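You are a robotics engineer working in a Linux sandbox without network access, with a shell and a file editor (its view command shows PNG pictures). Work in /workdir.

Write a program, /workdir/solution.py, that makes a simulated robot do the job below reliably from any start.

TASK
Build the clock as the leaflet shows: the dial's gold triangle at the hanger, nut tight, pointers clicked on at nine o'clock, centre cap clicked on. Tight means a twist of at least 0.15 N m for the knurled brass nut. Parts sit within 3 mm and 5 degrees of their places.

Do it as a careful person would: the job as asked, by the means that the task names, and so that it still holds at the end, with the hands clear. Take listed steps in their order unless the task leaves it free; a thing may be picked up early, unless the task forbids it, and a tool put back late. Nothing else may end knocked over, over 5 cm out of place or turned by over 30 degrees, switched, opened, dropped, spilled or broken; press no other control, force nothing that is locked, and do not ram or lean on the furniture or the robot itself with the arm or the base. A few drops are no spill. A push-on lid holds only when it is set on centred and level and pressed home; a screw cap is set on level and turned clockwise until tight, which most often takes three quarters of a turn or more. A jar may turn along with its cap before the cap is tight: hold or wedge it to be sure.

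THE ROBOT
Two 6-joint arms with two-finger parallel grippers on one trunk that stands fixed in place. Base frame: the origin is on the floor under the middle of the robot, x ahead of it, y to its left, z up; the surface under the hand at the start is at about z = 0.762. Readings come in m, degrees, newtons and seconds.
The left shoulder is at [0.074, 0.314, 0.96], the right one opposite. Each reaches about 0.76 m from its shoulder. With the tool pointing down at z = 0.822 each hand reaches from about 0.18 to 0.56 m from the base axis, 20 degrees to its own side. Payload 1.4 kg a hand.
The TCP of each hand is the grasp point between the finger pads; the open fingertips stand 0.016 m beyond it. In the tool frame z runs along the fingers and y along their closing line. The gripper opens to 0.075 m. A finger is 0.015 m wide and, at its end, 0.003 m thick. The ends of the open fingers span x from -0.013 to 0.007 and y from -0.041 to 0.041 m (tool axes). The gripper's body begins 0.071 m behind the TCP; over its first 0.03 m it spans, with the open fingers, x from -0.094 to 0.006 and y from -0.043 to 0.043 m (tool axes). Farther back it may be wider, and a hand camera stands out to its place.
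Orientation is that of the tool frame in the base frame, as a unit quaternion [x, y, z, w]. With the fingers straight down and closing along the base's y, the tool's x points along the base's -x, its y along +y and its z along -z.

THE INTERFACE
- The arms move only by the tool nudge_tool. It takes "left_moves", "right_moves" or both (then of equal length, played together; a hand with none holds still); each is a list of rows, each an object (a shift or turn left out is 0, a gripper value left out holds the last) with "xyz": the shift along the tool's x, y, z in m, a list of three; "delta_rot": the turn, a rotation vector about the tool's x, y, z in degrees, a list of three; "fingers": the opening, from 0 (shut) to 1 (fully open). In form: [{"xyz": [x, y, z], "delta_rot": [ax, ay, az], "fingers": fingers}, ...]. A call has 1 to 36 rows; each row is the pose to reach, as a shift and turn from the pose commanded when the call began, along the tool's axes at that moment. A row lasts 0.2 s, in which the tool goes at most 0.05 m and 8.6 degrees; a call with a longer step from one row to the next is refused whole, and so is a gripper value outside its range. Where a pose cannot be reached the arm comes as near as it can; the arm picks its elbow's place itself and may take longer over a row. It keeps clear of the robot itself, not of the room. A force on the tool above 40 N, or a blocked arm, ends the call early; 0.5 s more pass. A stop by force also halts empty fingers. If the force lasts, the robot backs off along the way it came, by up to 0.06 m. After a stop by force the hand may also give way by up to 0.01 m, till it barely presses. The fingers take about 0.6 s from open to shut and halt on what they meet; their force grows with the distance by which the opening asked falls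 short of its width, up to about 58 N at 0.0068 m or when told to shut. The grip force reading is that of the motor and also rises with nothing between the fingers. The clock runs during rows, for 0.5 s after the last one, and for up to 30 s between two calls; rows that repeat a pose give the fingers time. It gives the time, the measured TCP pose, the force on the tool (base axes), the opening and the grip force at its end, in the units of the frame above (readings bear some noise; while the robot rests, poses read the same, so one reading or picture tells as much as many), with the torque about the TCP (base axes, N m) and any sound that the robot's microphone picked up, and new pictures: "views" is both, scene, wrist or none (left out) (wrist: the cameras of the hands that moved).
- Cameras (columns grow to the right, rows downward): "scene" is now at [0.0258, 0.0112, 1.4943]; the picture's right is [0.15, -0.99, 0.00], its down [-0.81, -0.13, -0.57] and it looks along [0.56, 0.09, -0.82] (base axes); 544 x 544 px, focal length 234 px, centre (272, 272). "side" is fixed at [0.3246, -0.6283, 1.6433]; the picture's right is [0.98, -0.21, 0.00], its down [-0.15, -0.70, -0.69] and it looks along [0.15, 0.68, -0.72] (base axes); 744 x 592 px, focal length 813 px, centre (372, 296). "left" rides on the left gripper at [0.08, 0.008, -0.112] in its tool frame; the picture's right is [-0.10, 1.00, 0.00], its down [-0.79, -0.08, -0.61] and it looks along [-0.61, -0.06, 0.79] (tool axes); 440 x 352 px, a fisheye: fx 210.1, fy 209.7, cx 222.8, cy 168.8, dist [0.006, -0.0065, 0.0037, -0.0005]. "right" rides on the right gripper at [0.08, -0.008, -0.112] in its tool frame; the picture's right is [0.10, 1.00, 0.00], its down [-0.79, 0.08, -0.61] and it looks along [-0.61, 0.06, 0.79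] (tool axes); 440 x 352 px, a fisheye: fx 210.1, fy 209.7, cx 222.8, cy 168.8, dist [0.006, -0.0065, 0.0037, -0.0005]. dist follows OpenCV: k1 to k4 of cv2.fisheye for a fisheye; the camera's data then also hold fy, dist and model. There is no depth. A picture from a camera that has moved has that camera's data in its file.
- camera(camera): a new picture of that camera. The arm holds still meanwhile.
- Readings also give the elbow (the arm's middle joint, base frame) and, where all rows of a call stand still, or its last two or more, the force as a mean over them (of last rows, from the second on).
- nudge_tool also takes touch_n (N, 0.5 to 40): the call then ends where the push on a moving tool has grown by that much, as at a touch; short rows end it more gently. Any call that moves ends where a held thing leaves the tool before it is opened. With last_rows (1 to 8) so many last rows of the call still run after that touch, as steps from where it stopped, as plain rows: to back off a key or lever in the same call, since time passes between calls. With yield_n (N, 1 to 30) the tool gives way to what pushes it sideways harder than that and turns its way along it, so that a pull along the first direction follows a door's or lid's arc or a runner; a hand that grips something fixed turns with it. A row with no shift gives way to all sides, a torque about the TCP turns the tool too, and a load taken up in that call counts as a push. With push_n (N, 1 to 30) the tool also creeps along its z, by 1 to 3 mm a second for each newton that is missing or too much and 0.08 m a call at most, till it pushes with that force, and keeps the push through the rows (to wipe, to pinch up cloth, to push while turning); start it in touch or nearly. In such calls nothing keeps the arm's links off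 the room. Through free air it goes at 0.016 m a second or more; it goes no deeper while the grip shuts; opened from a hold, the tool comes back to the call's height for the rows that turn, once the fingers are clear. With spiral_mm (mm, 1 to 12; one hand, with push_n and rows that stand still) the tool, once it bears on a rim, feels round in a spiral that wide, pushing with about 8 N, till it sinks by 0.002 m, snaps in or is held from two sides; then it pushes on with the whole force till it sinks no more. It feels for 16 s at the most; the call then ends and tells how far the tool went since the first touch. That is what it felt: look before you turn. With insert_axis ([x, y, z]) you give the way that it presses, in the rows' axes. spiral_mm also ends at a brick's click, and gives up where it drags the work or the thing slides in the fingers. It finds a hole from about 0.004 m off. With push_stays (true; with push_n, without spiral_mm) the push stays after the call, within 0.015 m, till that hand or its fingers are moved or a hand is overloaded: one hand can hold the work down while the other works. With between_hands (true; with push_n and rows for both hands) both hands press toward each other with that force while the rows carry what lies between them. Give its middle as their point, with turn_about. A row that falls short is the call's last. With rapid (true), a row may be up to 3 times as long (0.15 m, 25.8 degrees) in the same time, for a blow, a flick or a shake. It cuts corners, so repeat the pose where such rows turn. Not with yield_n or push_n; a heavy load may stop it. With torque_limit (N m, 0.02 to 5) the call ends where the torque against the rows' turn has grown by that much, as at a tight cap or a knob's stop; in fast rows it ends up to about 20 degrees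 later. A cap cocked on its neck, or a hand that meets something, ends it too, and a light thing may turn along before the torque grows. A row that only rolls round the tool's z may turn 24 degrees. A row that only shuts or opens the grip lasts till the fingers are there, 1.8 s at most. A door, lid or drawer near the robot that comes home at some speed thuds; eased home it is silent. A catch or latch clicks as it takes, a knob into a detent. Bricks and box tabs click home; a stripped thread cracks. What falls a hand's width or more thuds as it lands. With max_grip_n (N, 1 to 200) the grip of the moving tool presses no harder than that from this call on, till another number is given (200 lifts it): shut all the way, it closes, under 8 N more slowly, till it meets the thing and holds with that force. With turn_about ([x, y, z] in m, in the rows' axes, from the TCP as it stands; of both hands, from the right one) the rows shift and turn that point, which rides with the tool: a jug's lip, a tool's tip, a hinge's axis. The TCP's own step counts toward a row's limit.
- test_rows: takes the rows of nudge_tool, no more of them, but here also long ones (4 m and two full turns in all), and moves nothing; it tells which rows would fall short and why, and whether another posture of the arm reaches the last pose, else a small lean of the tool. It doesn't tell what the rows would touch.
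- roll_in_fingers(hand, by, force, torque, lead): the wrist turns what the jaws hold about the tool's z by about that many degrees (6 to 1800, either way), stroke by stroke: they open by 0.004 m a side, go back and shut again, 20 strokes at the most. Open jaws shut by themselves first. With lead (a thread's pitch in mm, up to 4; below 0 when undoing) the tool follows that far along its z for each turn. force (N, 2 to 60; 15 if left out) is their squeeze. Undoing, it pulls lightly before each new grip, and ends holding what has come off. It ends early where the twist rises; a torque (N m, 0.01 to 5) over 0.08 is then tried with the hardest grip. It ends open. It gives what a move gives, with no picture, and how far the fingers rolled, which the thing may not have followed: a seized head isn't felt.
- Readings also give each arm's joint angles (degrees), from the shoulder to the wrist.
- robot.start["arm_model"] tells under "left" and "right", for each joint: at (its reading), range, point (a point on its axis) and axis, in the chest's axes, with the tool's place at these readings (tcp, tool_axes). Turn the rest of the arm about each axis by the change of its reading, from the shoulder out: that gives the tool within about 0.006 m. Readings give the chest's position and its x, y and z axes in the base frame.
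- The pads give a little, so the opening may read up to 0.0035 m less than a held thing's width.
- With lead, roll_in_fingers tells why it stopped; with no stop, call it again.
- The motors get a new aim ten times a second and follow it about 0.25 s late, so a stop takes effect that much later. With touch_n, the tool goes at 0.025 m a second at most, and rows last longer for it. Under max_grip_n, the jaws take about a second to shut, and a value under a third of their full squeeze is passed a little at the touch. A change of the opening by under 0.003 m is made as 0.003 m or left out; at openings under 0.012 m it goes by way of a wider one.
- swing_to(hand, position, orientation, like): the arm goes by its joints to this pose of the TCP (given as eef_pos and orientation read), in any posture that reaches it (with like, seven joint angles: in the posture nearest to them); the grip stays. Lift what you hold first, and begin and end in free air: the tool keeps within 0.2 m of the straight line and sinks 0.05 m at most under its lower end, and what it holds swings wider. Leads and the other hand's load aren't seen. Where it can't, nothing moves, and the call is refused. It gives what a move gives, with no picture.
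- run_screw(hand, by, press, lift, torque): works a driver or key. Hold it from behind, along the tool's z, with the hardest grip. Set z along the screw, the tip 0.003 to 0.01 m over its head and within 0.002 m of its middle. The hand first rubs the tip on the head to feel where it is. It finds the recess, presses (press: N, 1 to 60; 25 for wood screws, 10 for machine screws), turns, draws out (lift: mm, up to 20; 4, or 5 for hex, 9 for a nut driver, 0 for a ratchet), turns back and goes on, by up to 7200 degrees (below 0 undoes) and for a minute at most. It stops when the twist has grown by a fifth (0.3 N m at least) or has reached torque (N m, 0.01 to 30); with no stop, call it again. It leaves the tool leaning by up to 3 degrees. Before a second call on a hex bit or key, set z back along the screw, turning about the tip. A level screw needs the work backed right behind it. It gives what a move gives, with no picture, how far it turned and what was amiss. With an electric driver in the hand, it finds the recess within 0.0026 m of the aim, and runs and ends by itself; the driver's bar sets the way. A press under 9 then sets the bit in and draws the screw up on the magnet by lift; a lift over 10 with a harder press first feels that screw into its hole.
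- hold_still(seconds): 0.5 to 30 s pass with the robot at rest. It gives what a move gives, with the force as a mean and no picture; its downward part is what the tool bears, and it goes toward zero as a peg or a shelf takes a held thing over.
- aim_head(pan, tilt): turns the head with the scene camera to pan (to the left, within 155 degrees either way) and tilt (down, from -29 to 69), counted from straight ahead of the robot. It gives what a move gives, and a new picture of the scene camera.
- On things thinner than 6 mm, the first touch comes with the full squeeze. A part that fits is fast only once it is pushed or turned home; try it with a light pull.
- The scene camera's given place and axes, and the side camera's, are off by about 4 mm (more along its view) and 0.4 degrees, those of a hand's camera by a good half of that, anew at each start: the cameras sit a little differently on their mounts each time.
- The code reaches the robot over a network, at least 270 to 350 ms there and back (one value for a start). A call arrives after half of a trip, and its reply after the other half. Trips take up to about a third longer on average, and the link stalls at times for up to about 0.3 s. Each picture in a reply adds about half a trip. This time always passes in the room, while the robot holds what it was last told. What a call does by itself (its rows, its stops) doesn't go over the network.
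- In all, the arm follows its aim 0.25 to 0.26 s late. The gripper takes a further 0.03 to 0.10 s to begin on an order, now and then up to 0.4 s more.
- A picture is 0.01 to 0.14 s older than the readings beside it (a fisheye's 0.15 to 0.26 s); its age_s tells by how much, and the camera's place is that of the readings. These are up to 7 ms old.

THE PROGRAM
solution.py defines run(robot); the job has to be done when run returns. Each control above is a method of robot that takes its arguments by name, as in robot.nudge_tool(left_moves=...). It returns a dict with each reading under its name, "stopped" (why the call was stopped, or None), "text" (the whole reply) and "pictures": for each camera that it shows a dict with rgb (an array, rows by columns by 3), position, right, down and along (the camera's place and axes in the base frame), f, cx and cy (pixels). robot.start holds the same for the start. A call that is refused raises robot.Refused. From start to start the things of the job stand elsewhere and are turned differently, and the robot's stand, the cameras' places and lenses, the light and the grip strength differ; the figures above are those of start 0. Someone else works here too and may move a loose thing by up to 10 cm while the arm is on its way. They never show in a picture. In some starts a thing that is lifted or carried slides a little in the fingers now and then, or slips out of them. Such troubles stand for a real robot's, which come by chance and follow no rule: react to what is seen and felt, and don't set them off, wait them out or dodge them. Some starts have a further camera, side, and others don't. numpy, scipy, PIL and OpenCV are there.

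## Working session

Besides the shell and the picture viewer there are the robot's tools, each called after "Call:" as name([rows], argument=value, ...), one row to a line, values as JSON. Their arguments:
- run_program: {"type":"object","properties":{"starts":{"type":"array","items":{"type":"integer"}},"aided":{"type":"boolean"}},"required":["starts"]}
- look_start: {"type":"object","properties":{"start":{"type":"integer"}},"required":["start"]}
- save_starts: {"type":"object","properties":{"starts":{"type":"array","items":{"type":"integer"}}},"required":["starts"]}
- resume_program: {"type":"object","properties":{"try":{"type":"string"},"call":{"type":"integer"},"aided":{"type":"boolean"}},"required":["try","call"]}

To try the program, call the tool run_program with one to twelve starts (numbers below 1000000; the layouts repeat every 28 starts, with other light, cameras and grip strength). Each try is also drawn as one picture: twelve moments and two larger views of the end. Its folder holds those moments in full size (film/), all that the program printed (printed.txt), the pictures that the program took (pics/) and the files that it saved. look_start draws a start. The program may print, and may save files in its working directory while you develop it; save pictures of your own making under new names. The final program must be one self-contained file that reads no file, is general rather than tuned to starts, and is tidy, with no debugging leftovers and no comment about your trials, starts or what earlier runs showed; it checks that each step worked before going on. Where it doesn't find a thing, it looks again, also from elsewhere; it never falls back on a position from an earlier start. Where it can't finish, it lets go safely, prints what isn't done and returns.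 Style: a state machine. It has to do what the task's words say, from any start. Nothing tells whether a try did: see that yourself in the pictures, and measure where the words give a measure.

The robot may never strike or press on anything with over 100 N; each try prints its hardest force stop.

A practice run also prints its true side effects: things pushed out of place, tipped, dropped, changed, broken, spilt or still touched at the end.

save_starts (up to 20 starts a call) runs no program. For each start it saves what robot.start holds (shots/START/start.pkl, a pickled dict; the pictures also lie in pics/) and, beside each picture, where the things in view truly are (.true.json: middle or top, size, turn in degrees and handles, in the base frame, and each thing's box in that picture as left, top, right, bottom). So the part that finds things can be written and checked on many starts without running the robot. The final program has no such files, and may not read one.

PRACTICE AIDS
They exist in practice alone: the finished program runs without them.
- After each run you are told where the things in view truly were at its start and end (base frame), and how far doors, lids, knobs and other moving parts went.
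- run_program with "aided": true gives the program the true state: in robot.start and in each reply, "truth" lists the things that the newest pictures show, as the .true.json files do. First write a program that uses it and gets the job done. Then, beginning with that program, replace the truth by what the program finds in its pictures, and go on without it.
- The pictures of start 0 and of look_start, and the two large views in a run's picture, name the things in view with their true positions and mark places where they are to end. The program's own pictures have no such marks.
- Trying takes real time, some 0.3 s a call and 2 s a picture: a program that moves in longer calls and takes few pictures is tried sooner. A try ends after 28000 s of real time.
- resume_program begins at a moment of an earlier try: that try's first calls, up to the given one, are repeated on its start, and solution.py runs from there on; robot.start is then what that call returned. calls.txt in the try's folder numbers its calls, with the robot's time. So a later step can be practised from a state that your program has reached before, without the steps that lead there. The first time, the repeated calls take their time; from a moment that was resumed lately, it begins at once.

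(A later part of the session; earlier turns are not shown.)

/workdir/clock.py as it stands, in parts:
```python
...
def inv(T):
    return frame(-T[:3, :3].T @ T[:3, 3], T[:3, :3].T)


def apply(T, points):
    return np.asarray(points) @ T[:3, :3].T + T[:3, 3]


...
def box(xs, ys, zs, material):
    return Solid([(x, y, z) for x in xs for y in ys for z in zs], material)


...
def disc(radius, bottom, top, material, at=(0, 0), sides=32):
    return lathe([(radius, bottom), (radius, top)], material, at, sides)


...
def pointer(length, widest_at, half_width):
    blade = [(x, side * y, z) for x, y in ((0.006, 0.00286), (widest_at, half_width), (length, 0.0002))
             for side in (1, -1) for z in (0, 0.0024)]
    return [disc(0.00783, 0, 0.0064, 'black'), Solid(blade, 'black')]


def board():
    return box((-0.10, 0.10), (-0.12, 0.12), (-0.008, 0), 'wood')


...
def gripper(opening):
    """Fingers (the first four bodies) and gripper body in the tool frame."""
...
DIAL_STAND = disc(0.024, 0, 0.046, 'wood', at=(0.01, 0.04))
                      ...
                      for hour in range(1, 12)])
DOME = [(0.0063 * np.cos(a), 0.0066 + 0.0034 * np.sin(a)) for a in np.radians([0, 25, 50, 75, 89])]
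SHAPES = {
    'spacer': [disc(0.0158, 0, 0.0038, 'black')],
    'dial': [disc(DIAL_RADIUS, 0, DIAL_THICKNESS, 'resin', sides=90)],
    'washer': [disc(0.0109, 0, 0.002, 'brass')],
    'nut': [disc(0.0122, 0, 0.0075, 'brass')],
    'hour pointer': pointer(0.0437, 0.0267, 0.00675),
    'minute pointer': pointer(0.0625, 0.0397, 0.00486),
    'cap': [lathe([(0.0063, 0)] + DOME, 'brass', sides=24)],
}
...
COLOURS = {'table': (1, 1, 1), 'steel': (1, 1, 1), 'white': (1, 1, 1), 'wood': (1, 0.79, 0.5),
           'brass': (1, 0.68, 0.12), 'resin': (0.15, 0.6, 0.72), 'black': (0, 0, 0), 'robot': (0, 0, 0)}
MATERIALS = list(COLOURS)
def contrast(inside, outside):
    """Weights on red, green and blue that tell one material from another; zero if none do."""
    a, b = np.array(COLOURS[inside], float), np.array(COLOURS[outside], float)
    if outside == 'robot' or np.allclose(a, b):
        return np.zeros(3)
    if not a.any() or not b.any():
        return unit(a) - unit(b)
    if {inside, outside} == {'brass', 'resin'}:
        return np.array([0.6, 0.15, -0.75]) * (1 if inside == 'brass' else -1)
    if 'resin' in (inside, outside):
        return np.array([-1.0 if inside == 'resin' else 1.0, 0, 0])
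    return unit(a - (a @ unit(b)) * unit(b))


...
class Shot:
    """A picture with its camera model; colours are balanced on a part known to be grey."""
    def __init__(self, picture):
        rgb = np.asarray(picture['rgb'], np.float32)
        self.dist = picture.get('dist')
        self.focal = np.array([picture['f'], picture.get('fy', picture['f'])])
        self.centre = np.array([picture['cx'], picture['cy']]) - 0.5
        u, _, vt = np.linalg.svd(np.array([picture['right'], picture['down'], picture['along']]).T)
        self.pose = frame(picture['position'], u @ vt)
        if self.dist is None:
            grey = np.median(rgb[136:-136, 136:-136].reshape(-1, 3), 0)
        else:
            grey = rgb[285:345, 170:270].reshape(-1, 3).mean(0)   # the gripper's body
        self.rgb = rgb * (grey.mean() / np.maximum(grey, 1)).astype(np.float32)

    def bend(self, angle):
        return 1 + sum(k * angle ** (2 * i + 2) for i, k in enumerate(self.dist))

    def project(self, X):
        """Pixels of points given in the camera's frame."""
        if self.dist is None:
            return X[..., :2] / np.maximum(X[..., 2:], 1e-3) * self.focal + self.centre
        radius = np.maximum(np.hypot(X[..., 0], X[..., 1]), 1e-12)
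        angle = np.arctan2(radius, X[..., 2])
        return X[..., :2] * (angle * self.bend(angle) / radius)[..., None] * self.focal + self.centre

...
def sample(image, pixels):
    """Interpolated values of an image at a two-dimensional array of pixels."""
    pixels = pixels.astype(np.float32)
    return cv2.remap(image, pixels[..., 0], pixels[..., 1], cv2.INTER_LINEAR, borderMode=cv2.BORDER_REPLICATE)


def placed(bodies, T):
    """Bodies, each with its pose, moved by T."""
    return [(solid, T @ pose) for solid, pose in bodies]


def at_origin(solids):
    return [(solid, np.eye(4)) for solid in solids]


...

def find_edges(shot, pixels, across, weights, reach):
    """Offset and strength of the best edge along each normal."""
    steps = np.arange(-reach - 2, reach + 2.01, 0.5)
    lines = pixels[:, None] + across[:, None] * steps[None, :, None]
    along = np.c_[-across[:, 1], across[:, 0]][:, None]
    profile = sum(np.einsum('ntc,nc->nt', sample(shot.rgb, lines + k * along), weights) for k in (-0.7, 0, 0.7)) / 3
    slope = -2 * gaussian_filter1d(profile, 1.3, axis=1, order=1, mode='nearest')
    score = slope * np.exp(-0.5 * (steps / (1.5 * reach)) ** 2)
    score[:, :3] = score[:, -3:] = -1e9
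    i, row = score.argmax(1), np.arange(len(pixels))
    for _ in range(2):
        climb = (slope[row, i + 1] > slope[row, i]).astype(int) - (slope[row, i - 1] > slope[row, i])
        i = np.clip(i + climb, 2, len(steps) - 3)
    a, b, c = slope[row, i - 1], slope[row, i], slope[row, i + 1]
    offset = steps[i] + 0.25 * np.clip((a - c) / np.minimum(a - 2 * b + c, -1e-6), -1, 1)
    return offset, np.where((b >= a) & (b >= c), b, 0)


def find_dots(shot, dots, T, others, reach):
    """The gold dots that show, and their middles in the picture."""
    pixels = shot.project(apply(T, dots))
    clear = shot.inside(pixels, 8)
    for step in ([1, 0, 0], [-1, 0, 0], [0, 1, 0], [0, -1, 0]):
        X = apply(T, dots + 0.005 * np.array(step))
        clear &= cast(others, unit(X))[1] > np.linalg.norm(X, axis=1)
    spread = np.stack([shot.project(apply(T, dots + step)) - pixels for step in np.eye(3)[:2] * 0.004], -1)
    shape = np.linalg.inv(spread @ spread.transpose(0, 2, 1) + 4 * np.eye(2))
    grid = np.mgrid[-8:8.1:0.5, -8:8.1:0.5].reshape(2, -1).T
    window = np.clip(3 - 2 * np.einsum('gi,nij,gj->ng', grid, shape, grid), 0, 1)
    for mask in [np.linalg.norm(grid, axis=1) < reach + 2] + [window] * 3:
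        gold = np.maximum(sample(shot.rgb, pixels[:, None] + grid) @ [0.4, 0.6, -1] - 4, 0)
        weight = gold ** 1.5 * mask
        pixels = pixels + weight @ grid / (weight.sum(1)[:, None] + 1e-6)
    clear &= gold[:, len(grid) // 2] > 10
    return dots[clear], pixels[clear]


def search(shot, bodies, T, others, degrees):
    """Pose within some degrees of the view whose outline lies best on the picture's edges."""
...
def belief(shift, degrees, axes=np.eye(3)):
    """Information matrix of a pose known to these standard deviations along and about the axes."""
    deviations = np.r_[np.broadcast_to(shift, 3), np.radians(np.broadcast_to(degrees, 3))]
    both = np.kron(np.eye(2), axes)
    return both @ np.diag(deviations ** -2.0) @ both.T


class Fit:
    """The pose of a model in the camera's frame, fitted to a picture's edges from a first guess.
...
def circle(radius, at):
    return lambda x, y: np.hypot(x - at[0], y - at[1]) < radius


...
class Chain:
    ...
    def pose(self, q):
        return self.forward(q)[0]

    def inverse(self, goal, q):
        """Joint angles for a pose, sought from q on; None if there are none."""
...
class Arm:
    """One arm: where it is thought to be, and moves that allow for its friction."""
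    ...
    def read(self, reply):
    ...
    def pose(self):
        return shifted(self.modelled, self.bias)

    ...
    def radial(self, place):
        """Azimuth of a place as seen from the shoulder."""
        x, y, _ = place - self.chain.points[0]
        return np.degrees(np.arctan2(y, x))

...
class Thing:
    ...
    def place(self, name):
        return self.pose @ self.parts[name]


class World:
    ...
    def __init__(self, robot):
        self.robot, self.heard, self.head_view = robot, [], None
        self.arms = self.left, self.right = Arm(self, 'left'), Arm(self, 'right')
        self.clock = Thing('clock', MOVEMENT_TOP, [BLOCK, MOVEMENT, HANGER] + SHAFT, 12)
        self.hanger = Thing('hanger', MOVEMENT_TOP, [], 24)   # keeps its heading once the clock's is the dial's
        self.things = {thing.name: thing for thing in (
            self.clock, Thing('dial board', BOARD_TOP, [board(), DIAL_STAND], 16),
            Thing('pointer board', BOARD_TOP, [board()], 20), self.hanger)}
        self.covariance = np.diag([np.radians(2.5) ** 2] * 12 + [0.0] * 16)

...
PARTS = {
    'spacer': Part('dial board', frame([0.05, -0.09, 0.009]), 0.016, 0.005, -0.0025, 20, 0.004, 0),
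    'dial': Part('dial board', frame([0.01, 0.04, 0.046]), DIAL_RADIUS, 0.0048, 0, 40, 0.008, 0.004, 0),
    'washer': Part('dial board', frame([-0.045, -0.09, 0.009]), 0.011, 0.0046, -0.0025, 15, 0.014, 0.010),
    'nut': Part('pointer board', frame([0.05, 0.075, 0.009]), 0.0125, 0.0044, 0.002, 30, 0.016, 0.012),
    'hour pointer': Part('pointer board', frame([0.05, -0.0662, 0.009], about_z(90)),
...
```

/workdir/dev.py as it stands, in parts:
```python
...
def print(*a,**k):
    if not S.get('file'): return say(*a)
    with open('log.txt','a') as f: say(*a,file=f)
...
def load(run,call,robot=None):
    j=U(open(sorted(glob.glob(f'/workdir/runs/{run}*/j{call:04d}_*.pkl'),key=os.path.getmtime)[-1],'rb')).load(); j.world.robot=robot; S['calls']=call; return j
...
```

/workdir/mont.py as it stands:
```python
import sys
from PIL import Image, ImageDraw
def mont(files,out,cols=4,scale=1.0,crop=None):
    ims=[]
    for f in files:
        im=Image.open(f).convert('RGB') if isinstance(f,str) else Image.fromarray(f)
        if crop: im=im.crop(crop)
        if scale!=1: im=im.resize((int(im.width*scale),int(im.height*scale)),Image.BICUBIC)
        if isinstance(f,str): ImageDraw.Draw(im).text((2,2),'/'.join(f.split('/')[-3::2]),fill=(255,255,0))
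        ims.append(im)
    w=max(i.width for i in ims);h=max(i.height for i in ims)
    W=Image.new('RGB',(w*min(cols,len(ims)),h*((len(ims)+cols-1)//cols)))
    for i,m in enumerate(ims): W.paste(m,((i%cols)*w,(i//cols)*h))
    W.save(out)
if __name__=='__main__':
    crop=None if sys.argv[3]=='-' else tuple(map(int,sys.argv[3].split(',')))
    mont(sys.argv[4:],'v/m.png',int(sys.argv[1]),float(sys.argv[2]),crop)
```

View /workdir/v/m.png

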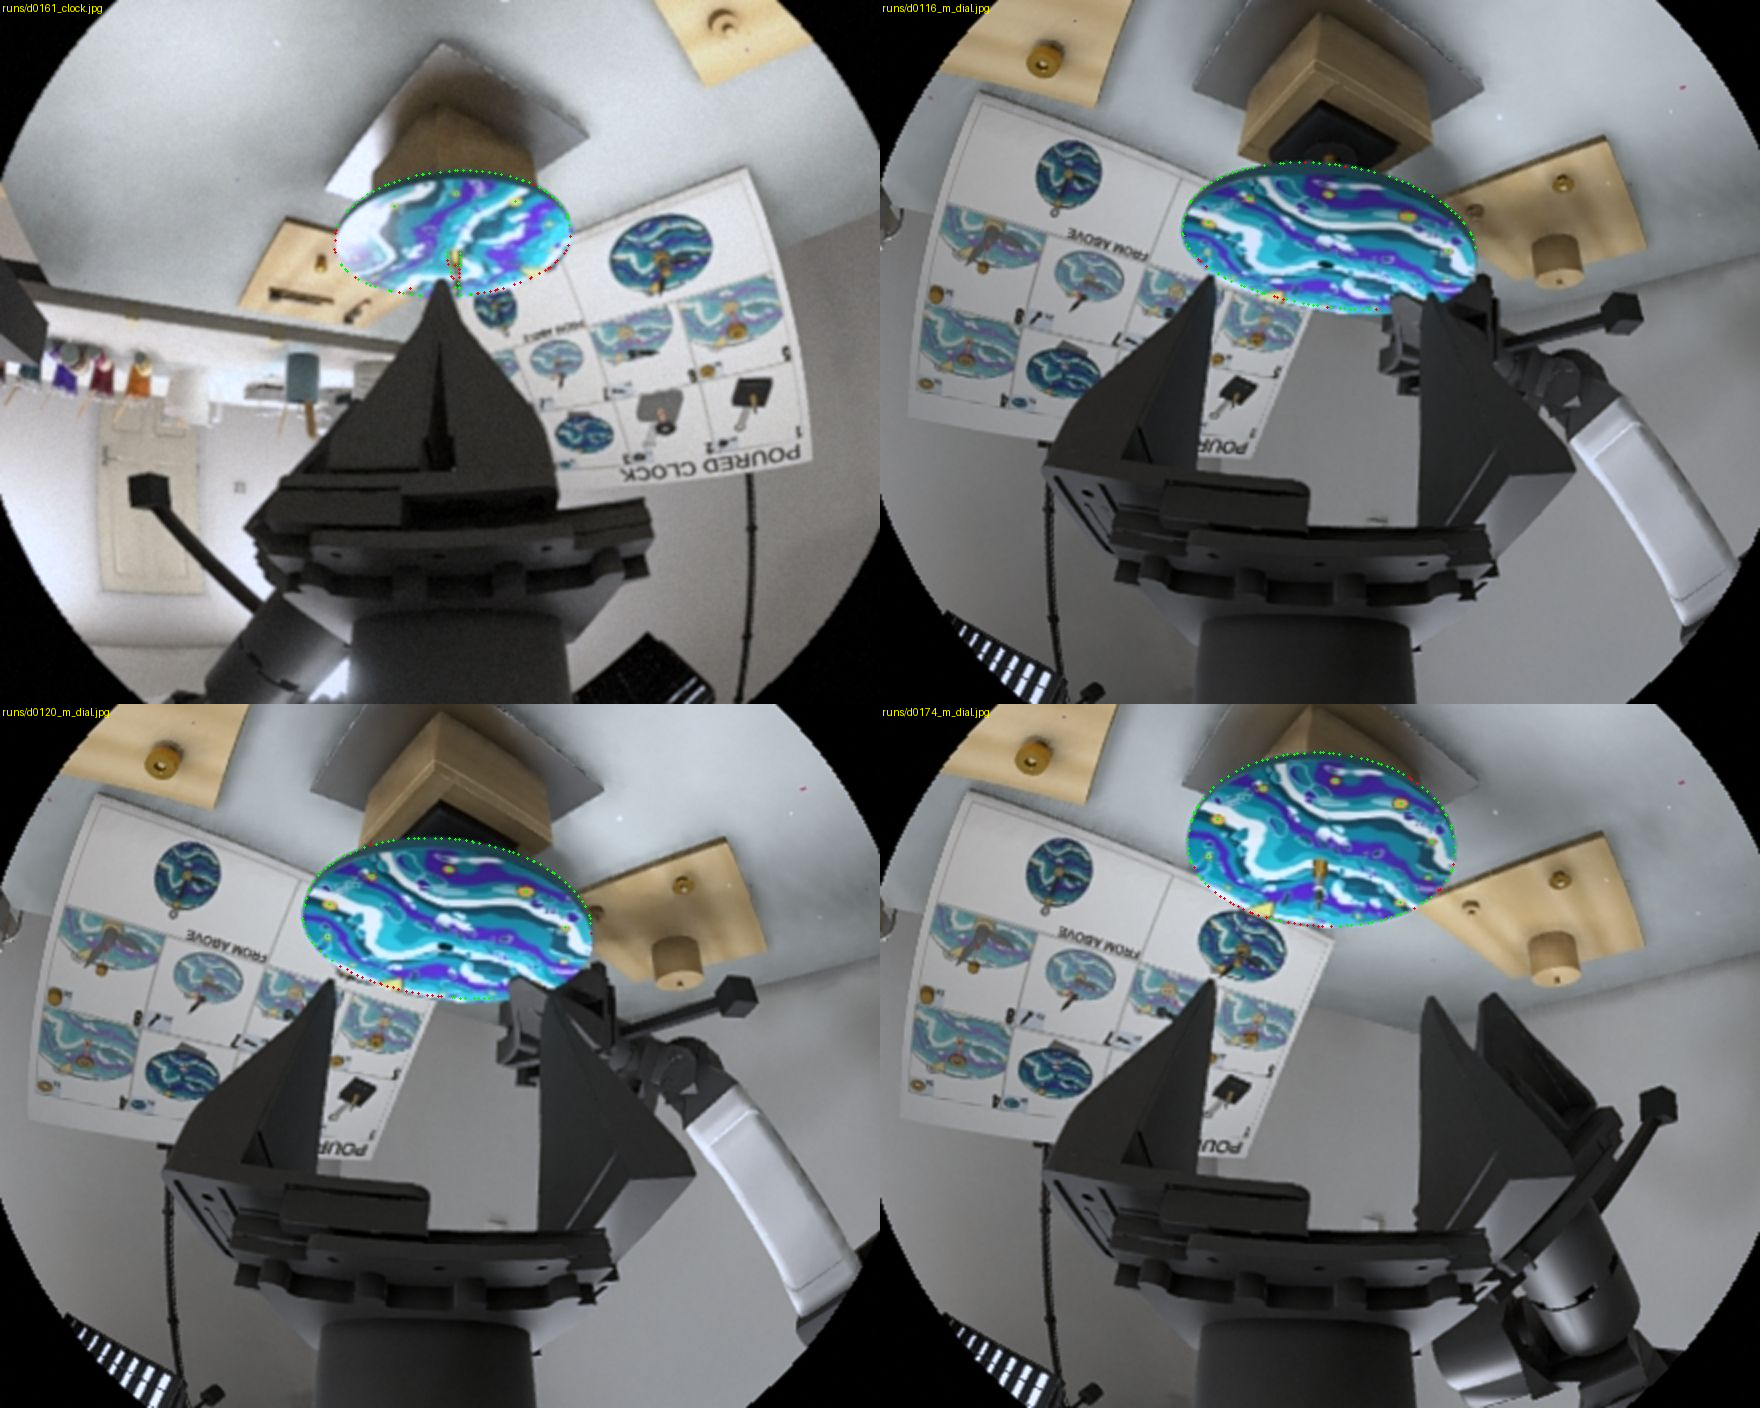

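```bash
cd /workdir && cp -r src src_v030 && cp clock.py clock030.py && python3 - <<'E'
import re
p='src/03_pictures.py'; s=open(p).read()
s=s.replace("""           'brass': (1, 0.68, 0.12), 'resin': (0.15, 0.6, 0.72), 'black': (0, 0, 0), 'robot': (0, 0, 0)}""",
"""           'shaded wood': (1, 0.79, 0.5), 'brass': (1, 0.68, 0.12), 'resin': (0.15, 0.6, 0.72),
           'black': (0, 0, 0), 'robot': (0, 0, 0)}""")
s=s.replace("""    if outside == 'robot' or np.allclose(a, b):
""","""    if (inside, outside) == ('wood', 'shaded wood'):
        return np.array([0.7, 0.3, 0])
    if (inside, outside) == ('shaded wood', 'table'):
        return np.array([0, 0, -1.0])
    if outside == 'robot' or np.allclose(a, b):
""")
s=s.replace("""astype(np.float32)

    def bend""","""astype(np.float32)
        self.light = 255 * (self.rgb / 255) ** 2.2

    def bend""")
old=s[s.index("def find_edges"):s.index("def find_dots")]
new='''def find_edges(shot, pixels, across, weights, reach):
    """Offset and strength of the best edge along each normal; its exact place is read in linear light."""
    steps = np.arange(-reach - 2, reach + 2.01, 0.5)
    lines = pixels[:, None] + across[:, None] * steps[None, :, None]
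    along = np.c_[-across[:, 1], across[:, 0]][:, None]

    def slopes(image):
        profile = sum(np.einsum('ntc,nc->nt', sample(image, lines + k * along), weights) for k in (-0.7, 0, 0.7))
        return -2 * gaussian_filter1d(profile / 3, 1.3, axis=1, order=1, mode='nearest')

    strength, slope = slopes(shot.rgb), slopes(shot.light)
    score = strength * np.exp(-0.5 * (steps / (1.5 * reach)) ** 2)
    score[:, :3] = score[:, -3:] = -1e9
    i, row = score.argmax(1), np.arange(len(pixels))
    strength = strength[row, i]
    for _ in range(3):
        climb = (slope[row, i + 1] > slope[row, i]).astype(int) - (slope[row, i - 1] > slope[row, i])
        i = np.clip(i + climb, 2, len(steps) - 3)
    a, b, c = slope[row, i - 1], slope[row, i], slope[row, i + 1]
    offset = steps[i] + 0.25 * np.clip((a - c) / np.minimum(a - 2 * b + c, -1e-6), -1, 1)
    return offset, np.where((b >= a) & (b >= c), strength, 0)


'''
s=s.replace(old,new); open(p,'w').write(s)
p='src/02_solids.py'; s=open(p).read()
s=s.replace("""    return box((-0.10, 0.10), (-0.12, 0.12), (-0.008, 0), 'wood')""","""    return [box((-0.10, 0.10), (-0.12, 0.12), (-0.00005, 0), 'wood'),
            box((-0.09998, 0.09998), (-0.11998, 0.11998), (-0.008, -0.00005), 'shaded wood')]""")
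s=s.replace("disc(0.00783, 0, 0.0064, 'black')","disc(0.008, 0, 0.0065, 'black')").replace("disc(0.0158, 0, 0.0038","disc(0.016, 0, 0.004").replace("disc(0.0109,","disc(0.011,").replace("disc(0.0122,","disc(0.0125,").replace("0.0063 * np.cos","0.0065 * np.cos").replace("[(0.0063, 0)]","[(0.0065, 0)]")
open(p,'w').write(s)
p='src/06_world.py'; s=open(p).read()
s=s.replace("[board(), DIAL_STAND]","board() + [DIAL_STAND]").replace("[board()], 20","board(), 20"); open(p,'w').write(s)
E
./build.sh; cat > off.py <<'E'
"""offline access to run pictures"""
import sys,json,glob,re,pickle,cv2,numpy as np
sys.path.insert(0,'/workdir')
np.set_printoptions(precision=1,suppress=True,linewidth=200)
_c={}
def raw(run,c):
    D=glob.glob(f'/workdir/runs/{run}')[0]
    if D not in _c:
        cs=[int(l.split()[0]) for l in open(D+'/calls.txt') if l.split()[-1] in('camera','aim_head')]
        ps=sorted((p for p in glob.glob(D+'/pics/*.png') if '/000_' not in p),key=lambda p:int(p.split('/')[-1].split('_')[0]))
        _c[D]=dict(zip(cs[::-1],ps[::-1]))
    p=_c[D][c]; d=json.load(open(p.replace('.png','.json'))); d['rgb']=cv2.imread(p)[:,:,::-1].copy(); d['side']=p.split('_')[-1][:-4]; return d
def states(run):
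    return sorted((int(re.search(r'/j(\d+)_',p)[1]),p.split('/')[-1][6:-4]) for p in glob.glob(f'/workdir/runs/{run}/j*.pkl'))
def sights(run):
    out=[];st=''
    for l in open(f'/workdir/runs/{run}/log.txt'):
        if l.startswith('=='): st=l.split()[1]
        m=re.match(r'\s+(sight|measure) (\d+) (\w+) +(\w+)',l)
        if m: out.append((st,m[1],int(m[2]),m[3],m[4]))
    return out
def draw(shot,fit,name,C,s=2):
    im=cv2.resize(shot.rgb,None,fx=s,fy=s,interpolation=cv2.INTER_CUBIC).clip(0,255).astype(np.uint8)
    for u,g in zip(shot.project(C.apply(fit.pose,fit.points)),fit.found): cv2.circle(im,tuple(np.round((u+.5)*s-.5).astype(int)),1,(0,255,0) if g else (255,0,0),-1)
    cv2.imwrite(name,im[:,:,::-1])
E
head -3 runs/030_start2/calls.txt; ls runs/030_start2/pics | wc -l; grep -c camera runs/030_start2/calls.txt; cat runs/030_start2/pics/$(ls runs/030_start2/pics | sed -n 21p)
```

```text
1 1.3 s aim_head
2 6.9 s nudge_tool
3 7.2 s camera
1024
507
{"position": [0.4468, 0.2337, 0.8415], "right": [0.25, 0.9637, 0.0937], "down": [0.3848, -0.1877, 0.9037], "along": [0.8885, -0.1898, -0.4179], "f": 210.1, "cx": 222.8, "cy": 168.8, "fy": 209.7, "dist": [0.006, -0.0065, 0.0037, -0.0005], "model": "fisheye", "age_s": 0.182}
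```

```bash
cd /workdir && cat > t23.py <<'E'
import off,dev,importlib,sys,clock030 as O
from dev import *
from multiprocessing import Pool
def eye(j,d,s0):
    a=j.world.left if d['side']=='left' else j.world.right
    nom=O.Arm.__new__(O.Arm); nom.side=a.side; nom.chain=a.chain; nom.read(s0); cam=inv(nom.reading)@Shot(s0['pictures'][a.side]).pose
    tool=Shot(d).pose@inv(cam); q=a.chain.inverse(tool,a.q)
    if q is None: q=a.chain.inverse(tool,np.array([-a.radial(tool[:3,3]),40,90,0,90,0]))
    return a,a.chain.pose(q+a.offset)@a.camera
def fit(M,d,bodies,T,E,oth,dots=None,start=None):
    sh=M.Shot(d); g=inv(E)@T if start is None else start
    if start is None: g=M.search(sh,bodies,g,oth,4)
    f=M.Fit(sh,bodies,g,oth,M.belief(.02,8),dots=dots); f=M.Fit(sh,bodies,f.pose,oth,M.belief(.02,8),dots=dots,reaches=(2.5,2,2)); return sh,f
def tr(M,solids): return solids
def one(s):
    run=f'030_start{s}'; s0=pickle.load(open(f'shots/{s}/start.pkl','rb')); st=off.states(run); out=[]
    def after(c): return load(run,next((k for k,_ in st if k>=c),st[-1][0]))
    def before(c): return load(run,[k for k,_ in st if k<c][-1])
    for state,kind,c,x,y in off.sights(run):
        if kind=='sight' and y in('dial','point'):
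            d=off.raw(run,c); j=after(c); jb=before(c); a,E=eye(j,d,s0); name='dial board' if y=='dial' else 'pointer board'; T=j.world.things[name].pose; parts=jb.world.things[name].parts
            part=state[6:]; key=[k for k in PARTS if k.startswith(part)][0]; op=.032 if key=='dial' else 2*PARTS[key].radius+.02
            R=[]
            for M in(O,C):
                oth=M.placed(M.at_origin(M.gripper(round(op,4))),inv(a.camera))+M.placed(M.at_origin([M.BLOCK,M.MOVEMENT]),inv(E)@j.world.hanger.pose)
                if 'dial' in jb.clock.parts: oth+=M.placed(M.at_origin(M.SHAPES['dial']),inv(E)@j.clock.place('dial'))
                base=([M.board()] if M is O else M.board())+([M.DIAL_STAND] if y=='dial' else [])
                names=[n for n in parts for _ in M.SHAPES[n]]; b=[(so,parts[n]) for n in parts for so in M.SHAPES[n]]+M.at_origin(base)
                sh,f=fit(M,d,b,T,E,oth); own=np.array([k<len(names) and names[k]==key for k in f.owners])
                R.append((f.share,f.found[own].mean() if own.any() else -1,inv(f.pose)[:3,3]*1e3))
                if M is C:
                    off.draw(sh,f,f'v/b_{s}_{c}.png',C)
                    dd=''
                    if 'dial' in parts:
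                        _,fb=fit(C,d,[x for x in b if x[0] is not SHAPES['dial'][0]],T,E,oth+placed([(SHAPES['dial'][0],parts['dial'])],f.pose),start=f.pose)
                        g=fb.pose@parts['dial']; fd=Fit(sh,at_origin(SHAPES['dial']),g,oth+placed(at_origin(base),fb.pose),belief(.005,.1),reaches=(4,3,2,2))
                        dd='dial %.2f n%d %s'%(fd.share,len(fd.found),(inv(g)@fd.pose)[:3,3]*1e3)+' rel dist %.2f%%'%(100*np.linalg.norm(fd.pose[:3,3])/np.linalg.norm(g[:3,3])-100)
            p=parts[key][:3,3]*1e3
            out.append(f'{s} {c} {part[:4]} old %.2f %.2f new %.2f %.2f'%(*R[0][:2],*R[1][:2])+f' dcam {R[1][2]-R[0][2]} ddist %.1f '%(np.linalg.norm(R[1][2]-p)-np.linalg.norm(R[0][2]-p))+dd)
    return out
if __name__=='__main__':
    for o in Pool(4).map(one,[0,2,8,14]): print('\n'.join(o[1::2]))
E
nproc; OMP_NUM_THREADS=1 timeout 550 python3 t23.py
```

```text
2multiprocessing.pool.RemoteTraceback: 
"""
Traceback (most recent call last):
  File "/workdir/t23.py", line 22, in one
    part=state[6:]; key=[k for k in PARTS if k.startswith(part)][0]; op=.032 if key=='dial' else 2*PARTS[key].radius+.02
                        ~~~~~~~~~~~~~~~~~~~~~~~~~~~~~~~~~~~~~~~~^^^
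IndexError: list index out of range
"""

The above exception was the direct cause of the following exception:

Traceback (most recent call last):
  File "/workdir/t23.py", line 42, in <module>
    for o in Pool(4).map(one,[0,2,8,14]): print('\n'.join(o[1::2]))
             ~~~~~~~~~~~^^^^^^^^^^^^^^^^
IndexError: list index out of range
```

```bash
cd /workdir && sed -i 's/part=state\[6:\];/part=state.split("_")[-1];/; s/Pool(4)/Pool(2)/' t23.py; OMP_NUM_THREADS=1 timeout 550 python3 t23.py 2>&1 | tail -70
```

```text
0 13 spac old 0.84 1.00 new 0.84 1.00 dcam [ 1.1 -0.5  1.7] ddist 0.5 dial 0.73 n108 [ 6.7  5.1 -3.8] rel dist 4.24%
0 17 spac old 0.84 0.88 new 0.82 0.88 dcam [ 0.2 -0.2  1.1] ddist 0.5 dial 0.82 n82 [ 4.9  5.  -2.3] rel dist 3.79%
0 91 dial old 0.52 0.54 new 0.64 0.64 dcam [ 5.7 -3.   6.8] ddist -3.4 dial 0.26 n105 [ 0.9  2.8 -1.6] rel dist 0.98%
0 95 dial old 0.68 0.54 new 0.54 0.49 dcam [ 8.1  7.4 -0.7] ddist -10.6 dial 0.18 n109 [-2.4  5.4 -0.3] rel dist 0.22%
0 174 wash old 0.79 0.67 new 0.93 0.95 dcam [ 0.1 -0.5 -3.3] ddist -2.3 
0 178 wash old 0.90 0.82 new 0.91 0.80 dcam [ 0.6 -0.3 -1.9] ddist -1.5 
0 241 nut old 1.00 1.00 new 0.98 0.92 dcam [ 0.1 -0.1  0.1] ddist 0.1 
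0 245 nut old 0.98 0.90 new 0.97 0.96 dcam [-0.   0.  -0.1] ddist -0.0 
0 581 hour old 1.00 1.00 new 0.96 1.00 dcam [ 0.3  0.4 -0.2] ddist -0.5 
0 585 hour old 0.98 0.96 new 0.93 1.00 dcam [ 0.   0.6 -0.2] ddist -0.5 
0 640 minu old 0.99 1.00 new 0.95 1.00 dcam [ 0.8  1.  -1.2] ddist -1.7 
0 644 minu old 0.99 1.00 new 0.88 1.00 dcam [ 1.1  0.3 -0.4] ddist -1.0 
2 13 spac old 0.88 1.00 new 0.86 1.00 dcam [0.7 0.6 0.3] ddist -0.2 dial 0.82 n101 [ 5.7  2.  -4. ] rel dist 4.16%
2 17 spac old 0.86 0.85 new 0.84 0.85 dcam [0.5 0.5 0.2] ddist -0.2 dial 0.85 n85 [ 6.7  3.  -2.4] rel dist 4.60%
2 99 dial old 0.66 0.70 new 0.67 0.64 dcam [ 0.5  3.  -2.7] ddist -0.5 dial 0.74 n98 [14.2  3.3 -6.3] rel dist 6.73%
2 103 dial old 0.61 0.62 new 0.45 0.58 dcam [1.5 3.5 5.9] ddist -1.1 dial 0.15 n118 [1.7 3.3 0.8] rel dist 0.97%
2 180 wash old 0.80 0.65 new 0.88 0.97 dcam [ 0.5 -0.5 -0.6] ddist -0.8 
2 184 wash old 0.80 0.68 new 0.86 0.71 dcam [ 0.9 -2.4 -2.8] ddist -2.6 
2 273 nut old 0.97 0.89 new 0.97 0.89 dcam [-0.   0.1  0.2] ddist 0.2 
2 277 nut old 0.99 0.94 new 1.00 1.00 dcam [0.  0.1 0.1] ddist 0.0 
2 674 hour old 1.00 1.00 new 0.98 0.98 dcam [ 0.2  0.2 -0.2] ddist -0.4 
2 678 hour old 1.00 1.00 new 0.97 0.96 dcam [ 0.1  0.2 -0.2] ddist -0.3 
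2 757 minu old 1.00 1.00 new 0.94 1.00 dcam [0.  0.3 0.3] ddist 0.1 
2 761 minu old 1.00 1.00 new 0.95 1.00 dcam [0.2 0.1 0.1] ddist -0.1 
2 855 cap old 1.00 1.00 new 0.98 0.96 dcam [ 0.2  0.5 -0.5] ddist -0.6 
2 859 cap old 0.98 1.00 new 0.97 0.97 dcam [ 0.5  0.6 -0.6] ddist -0.9 
8 15 spac old 0.84 1.00 new 0.84 1.00 dcam [1.7 0.4 1.5] ddist -0.2 dial 0.70 n97 [ 7.9  3.  -4.6] rel dist 5.11%
8 19 spac old 0.86 0.84 new 0.78 0.77 dcam [ 0.8 -0.6  0.4] ddist -0.5 dial 0.67 n79 [ 4.9  2.1 -0.4] rel dist 2.85%
8 79 dial old 0.56 0.65 new 0.56 0.61 dcam [ 0.6 -0.1  0.1] ddist -0.5 dial 0.32 n104 [ 8.3 -0.5  1.3] rel dist 3.92%
8 83 dial old 0.62 0.54 new 0.46 0.57 dcam [ 1.1  5.1 -0.4] ddist -1.9 dial 0.14 n122 [ 5.1 -2.9 -0.3] rel dist 2.57%
8 174 wash old 0.80 0.28 new 0.87 0.76 dcam [ 5.1 -1.5 -0.5] ddist -4.1 
8 178 wash old 0.53 0.40 new 0.80 0.45 dcam [ 2.8 -1.6 -4.5] ddist -4.9 
14 13 spac old 0.88 1.00 new 0.84 0.98 dcam [ 1.8 -0.3  1.7] ddist -0.0 dial 0.84 n102 [ 7.2  4.6 -4.1] rel dist 4.71%
14 17 spac old 0.83 0.94 new 0.90 0.92 dcam [ 0.5 -2.1  0.2] ddist -0.1 dial 0.80 n81 [ 6.5  4.9 -2.6] rel dist 4.60%
14 99 dial old 0.67 0.51 new 0.59 0.59 dcam [-0.3 -0.1  0. ] ddist 0.3 dial 0.22 n109 [ 4.4  0.5 -1.6] rel dist 2.20%
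14 103 dial old 0.71 0.59 new 0.50 0.47 dcam [ 9.1  5.7 -0.9] ddist -10.5 dial 0.13 n122 [ 1.1  1.4 -1. ] rel dist 0.86%
14 180 wash old 0.76 0.65 new 0.90 0.95 dcam [ 0.5 -1.2 -3.4] ddist -2.6 
14 184 wash old 0.89 0.85 new 0.82 0.40 dcam [ 1.5 -2.  -4. ] ddist -3.2 
14 251 nut old 0.99 0.96 new 0.99 0.98 dcam [0.1 0.3 0.3] ddist 0.1 
14 255 nut old 0.97 0.80 new 0.97 0.80 dcam [0.1 0.  0.3] ddist 0.0 
14 672 hour old 1.00 1.00 new 0.95 1.00 dcam [ 0.4  0.2 -0.2] ddist -0.5 
14 676 hour old 0.99 0.98 new 0.97 0.98 dcam [ 0.4  0.2 -0.2] ddist -0.5 
14 746 minu old 1.00 1.00 new 0.96 1.00 dcam [0.1 0.3 0.1] ddist -0.1 
14 750 minu old 1.00 1.00 new 0.95 0.98 dcam [0.3 0.1 0.1] ddist -0.2 
14 866 cap old 1.00 1.00 new 0.97 0.96 dcam [ 0.4  0.5 -0.1] ddist -0.5 
14 870 cap old 1.00 1.00 new 0.96 1.00 dcam [ 0.7  0.7 -0.4] ddist -1.0 
```

```bash
cd /workdir && python3 mont.py 2 1 - v/b_14_13.png v/b_14_99.png v/b_14_103.png v/b_14_184.png; python3 - <<'E'
import json,glob
for t in json.load(open(glob.glob('/workdir/shots/14/pics/*scene*.true.json')[0])):
    if isinstance(t,dict) and any(k in t['name'] for k in('board','dial','washer','spacer','nut','holder','movement')): print({k:v for k,v in t.items() if k!='box'})
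E
```

```text
(no output)
```

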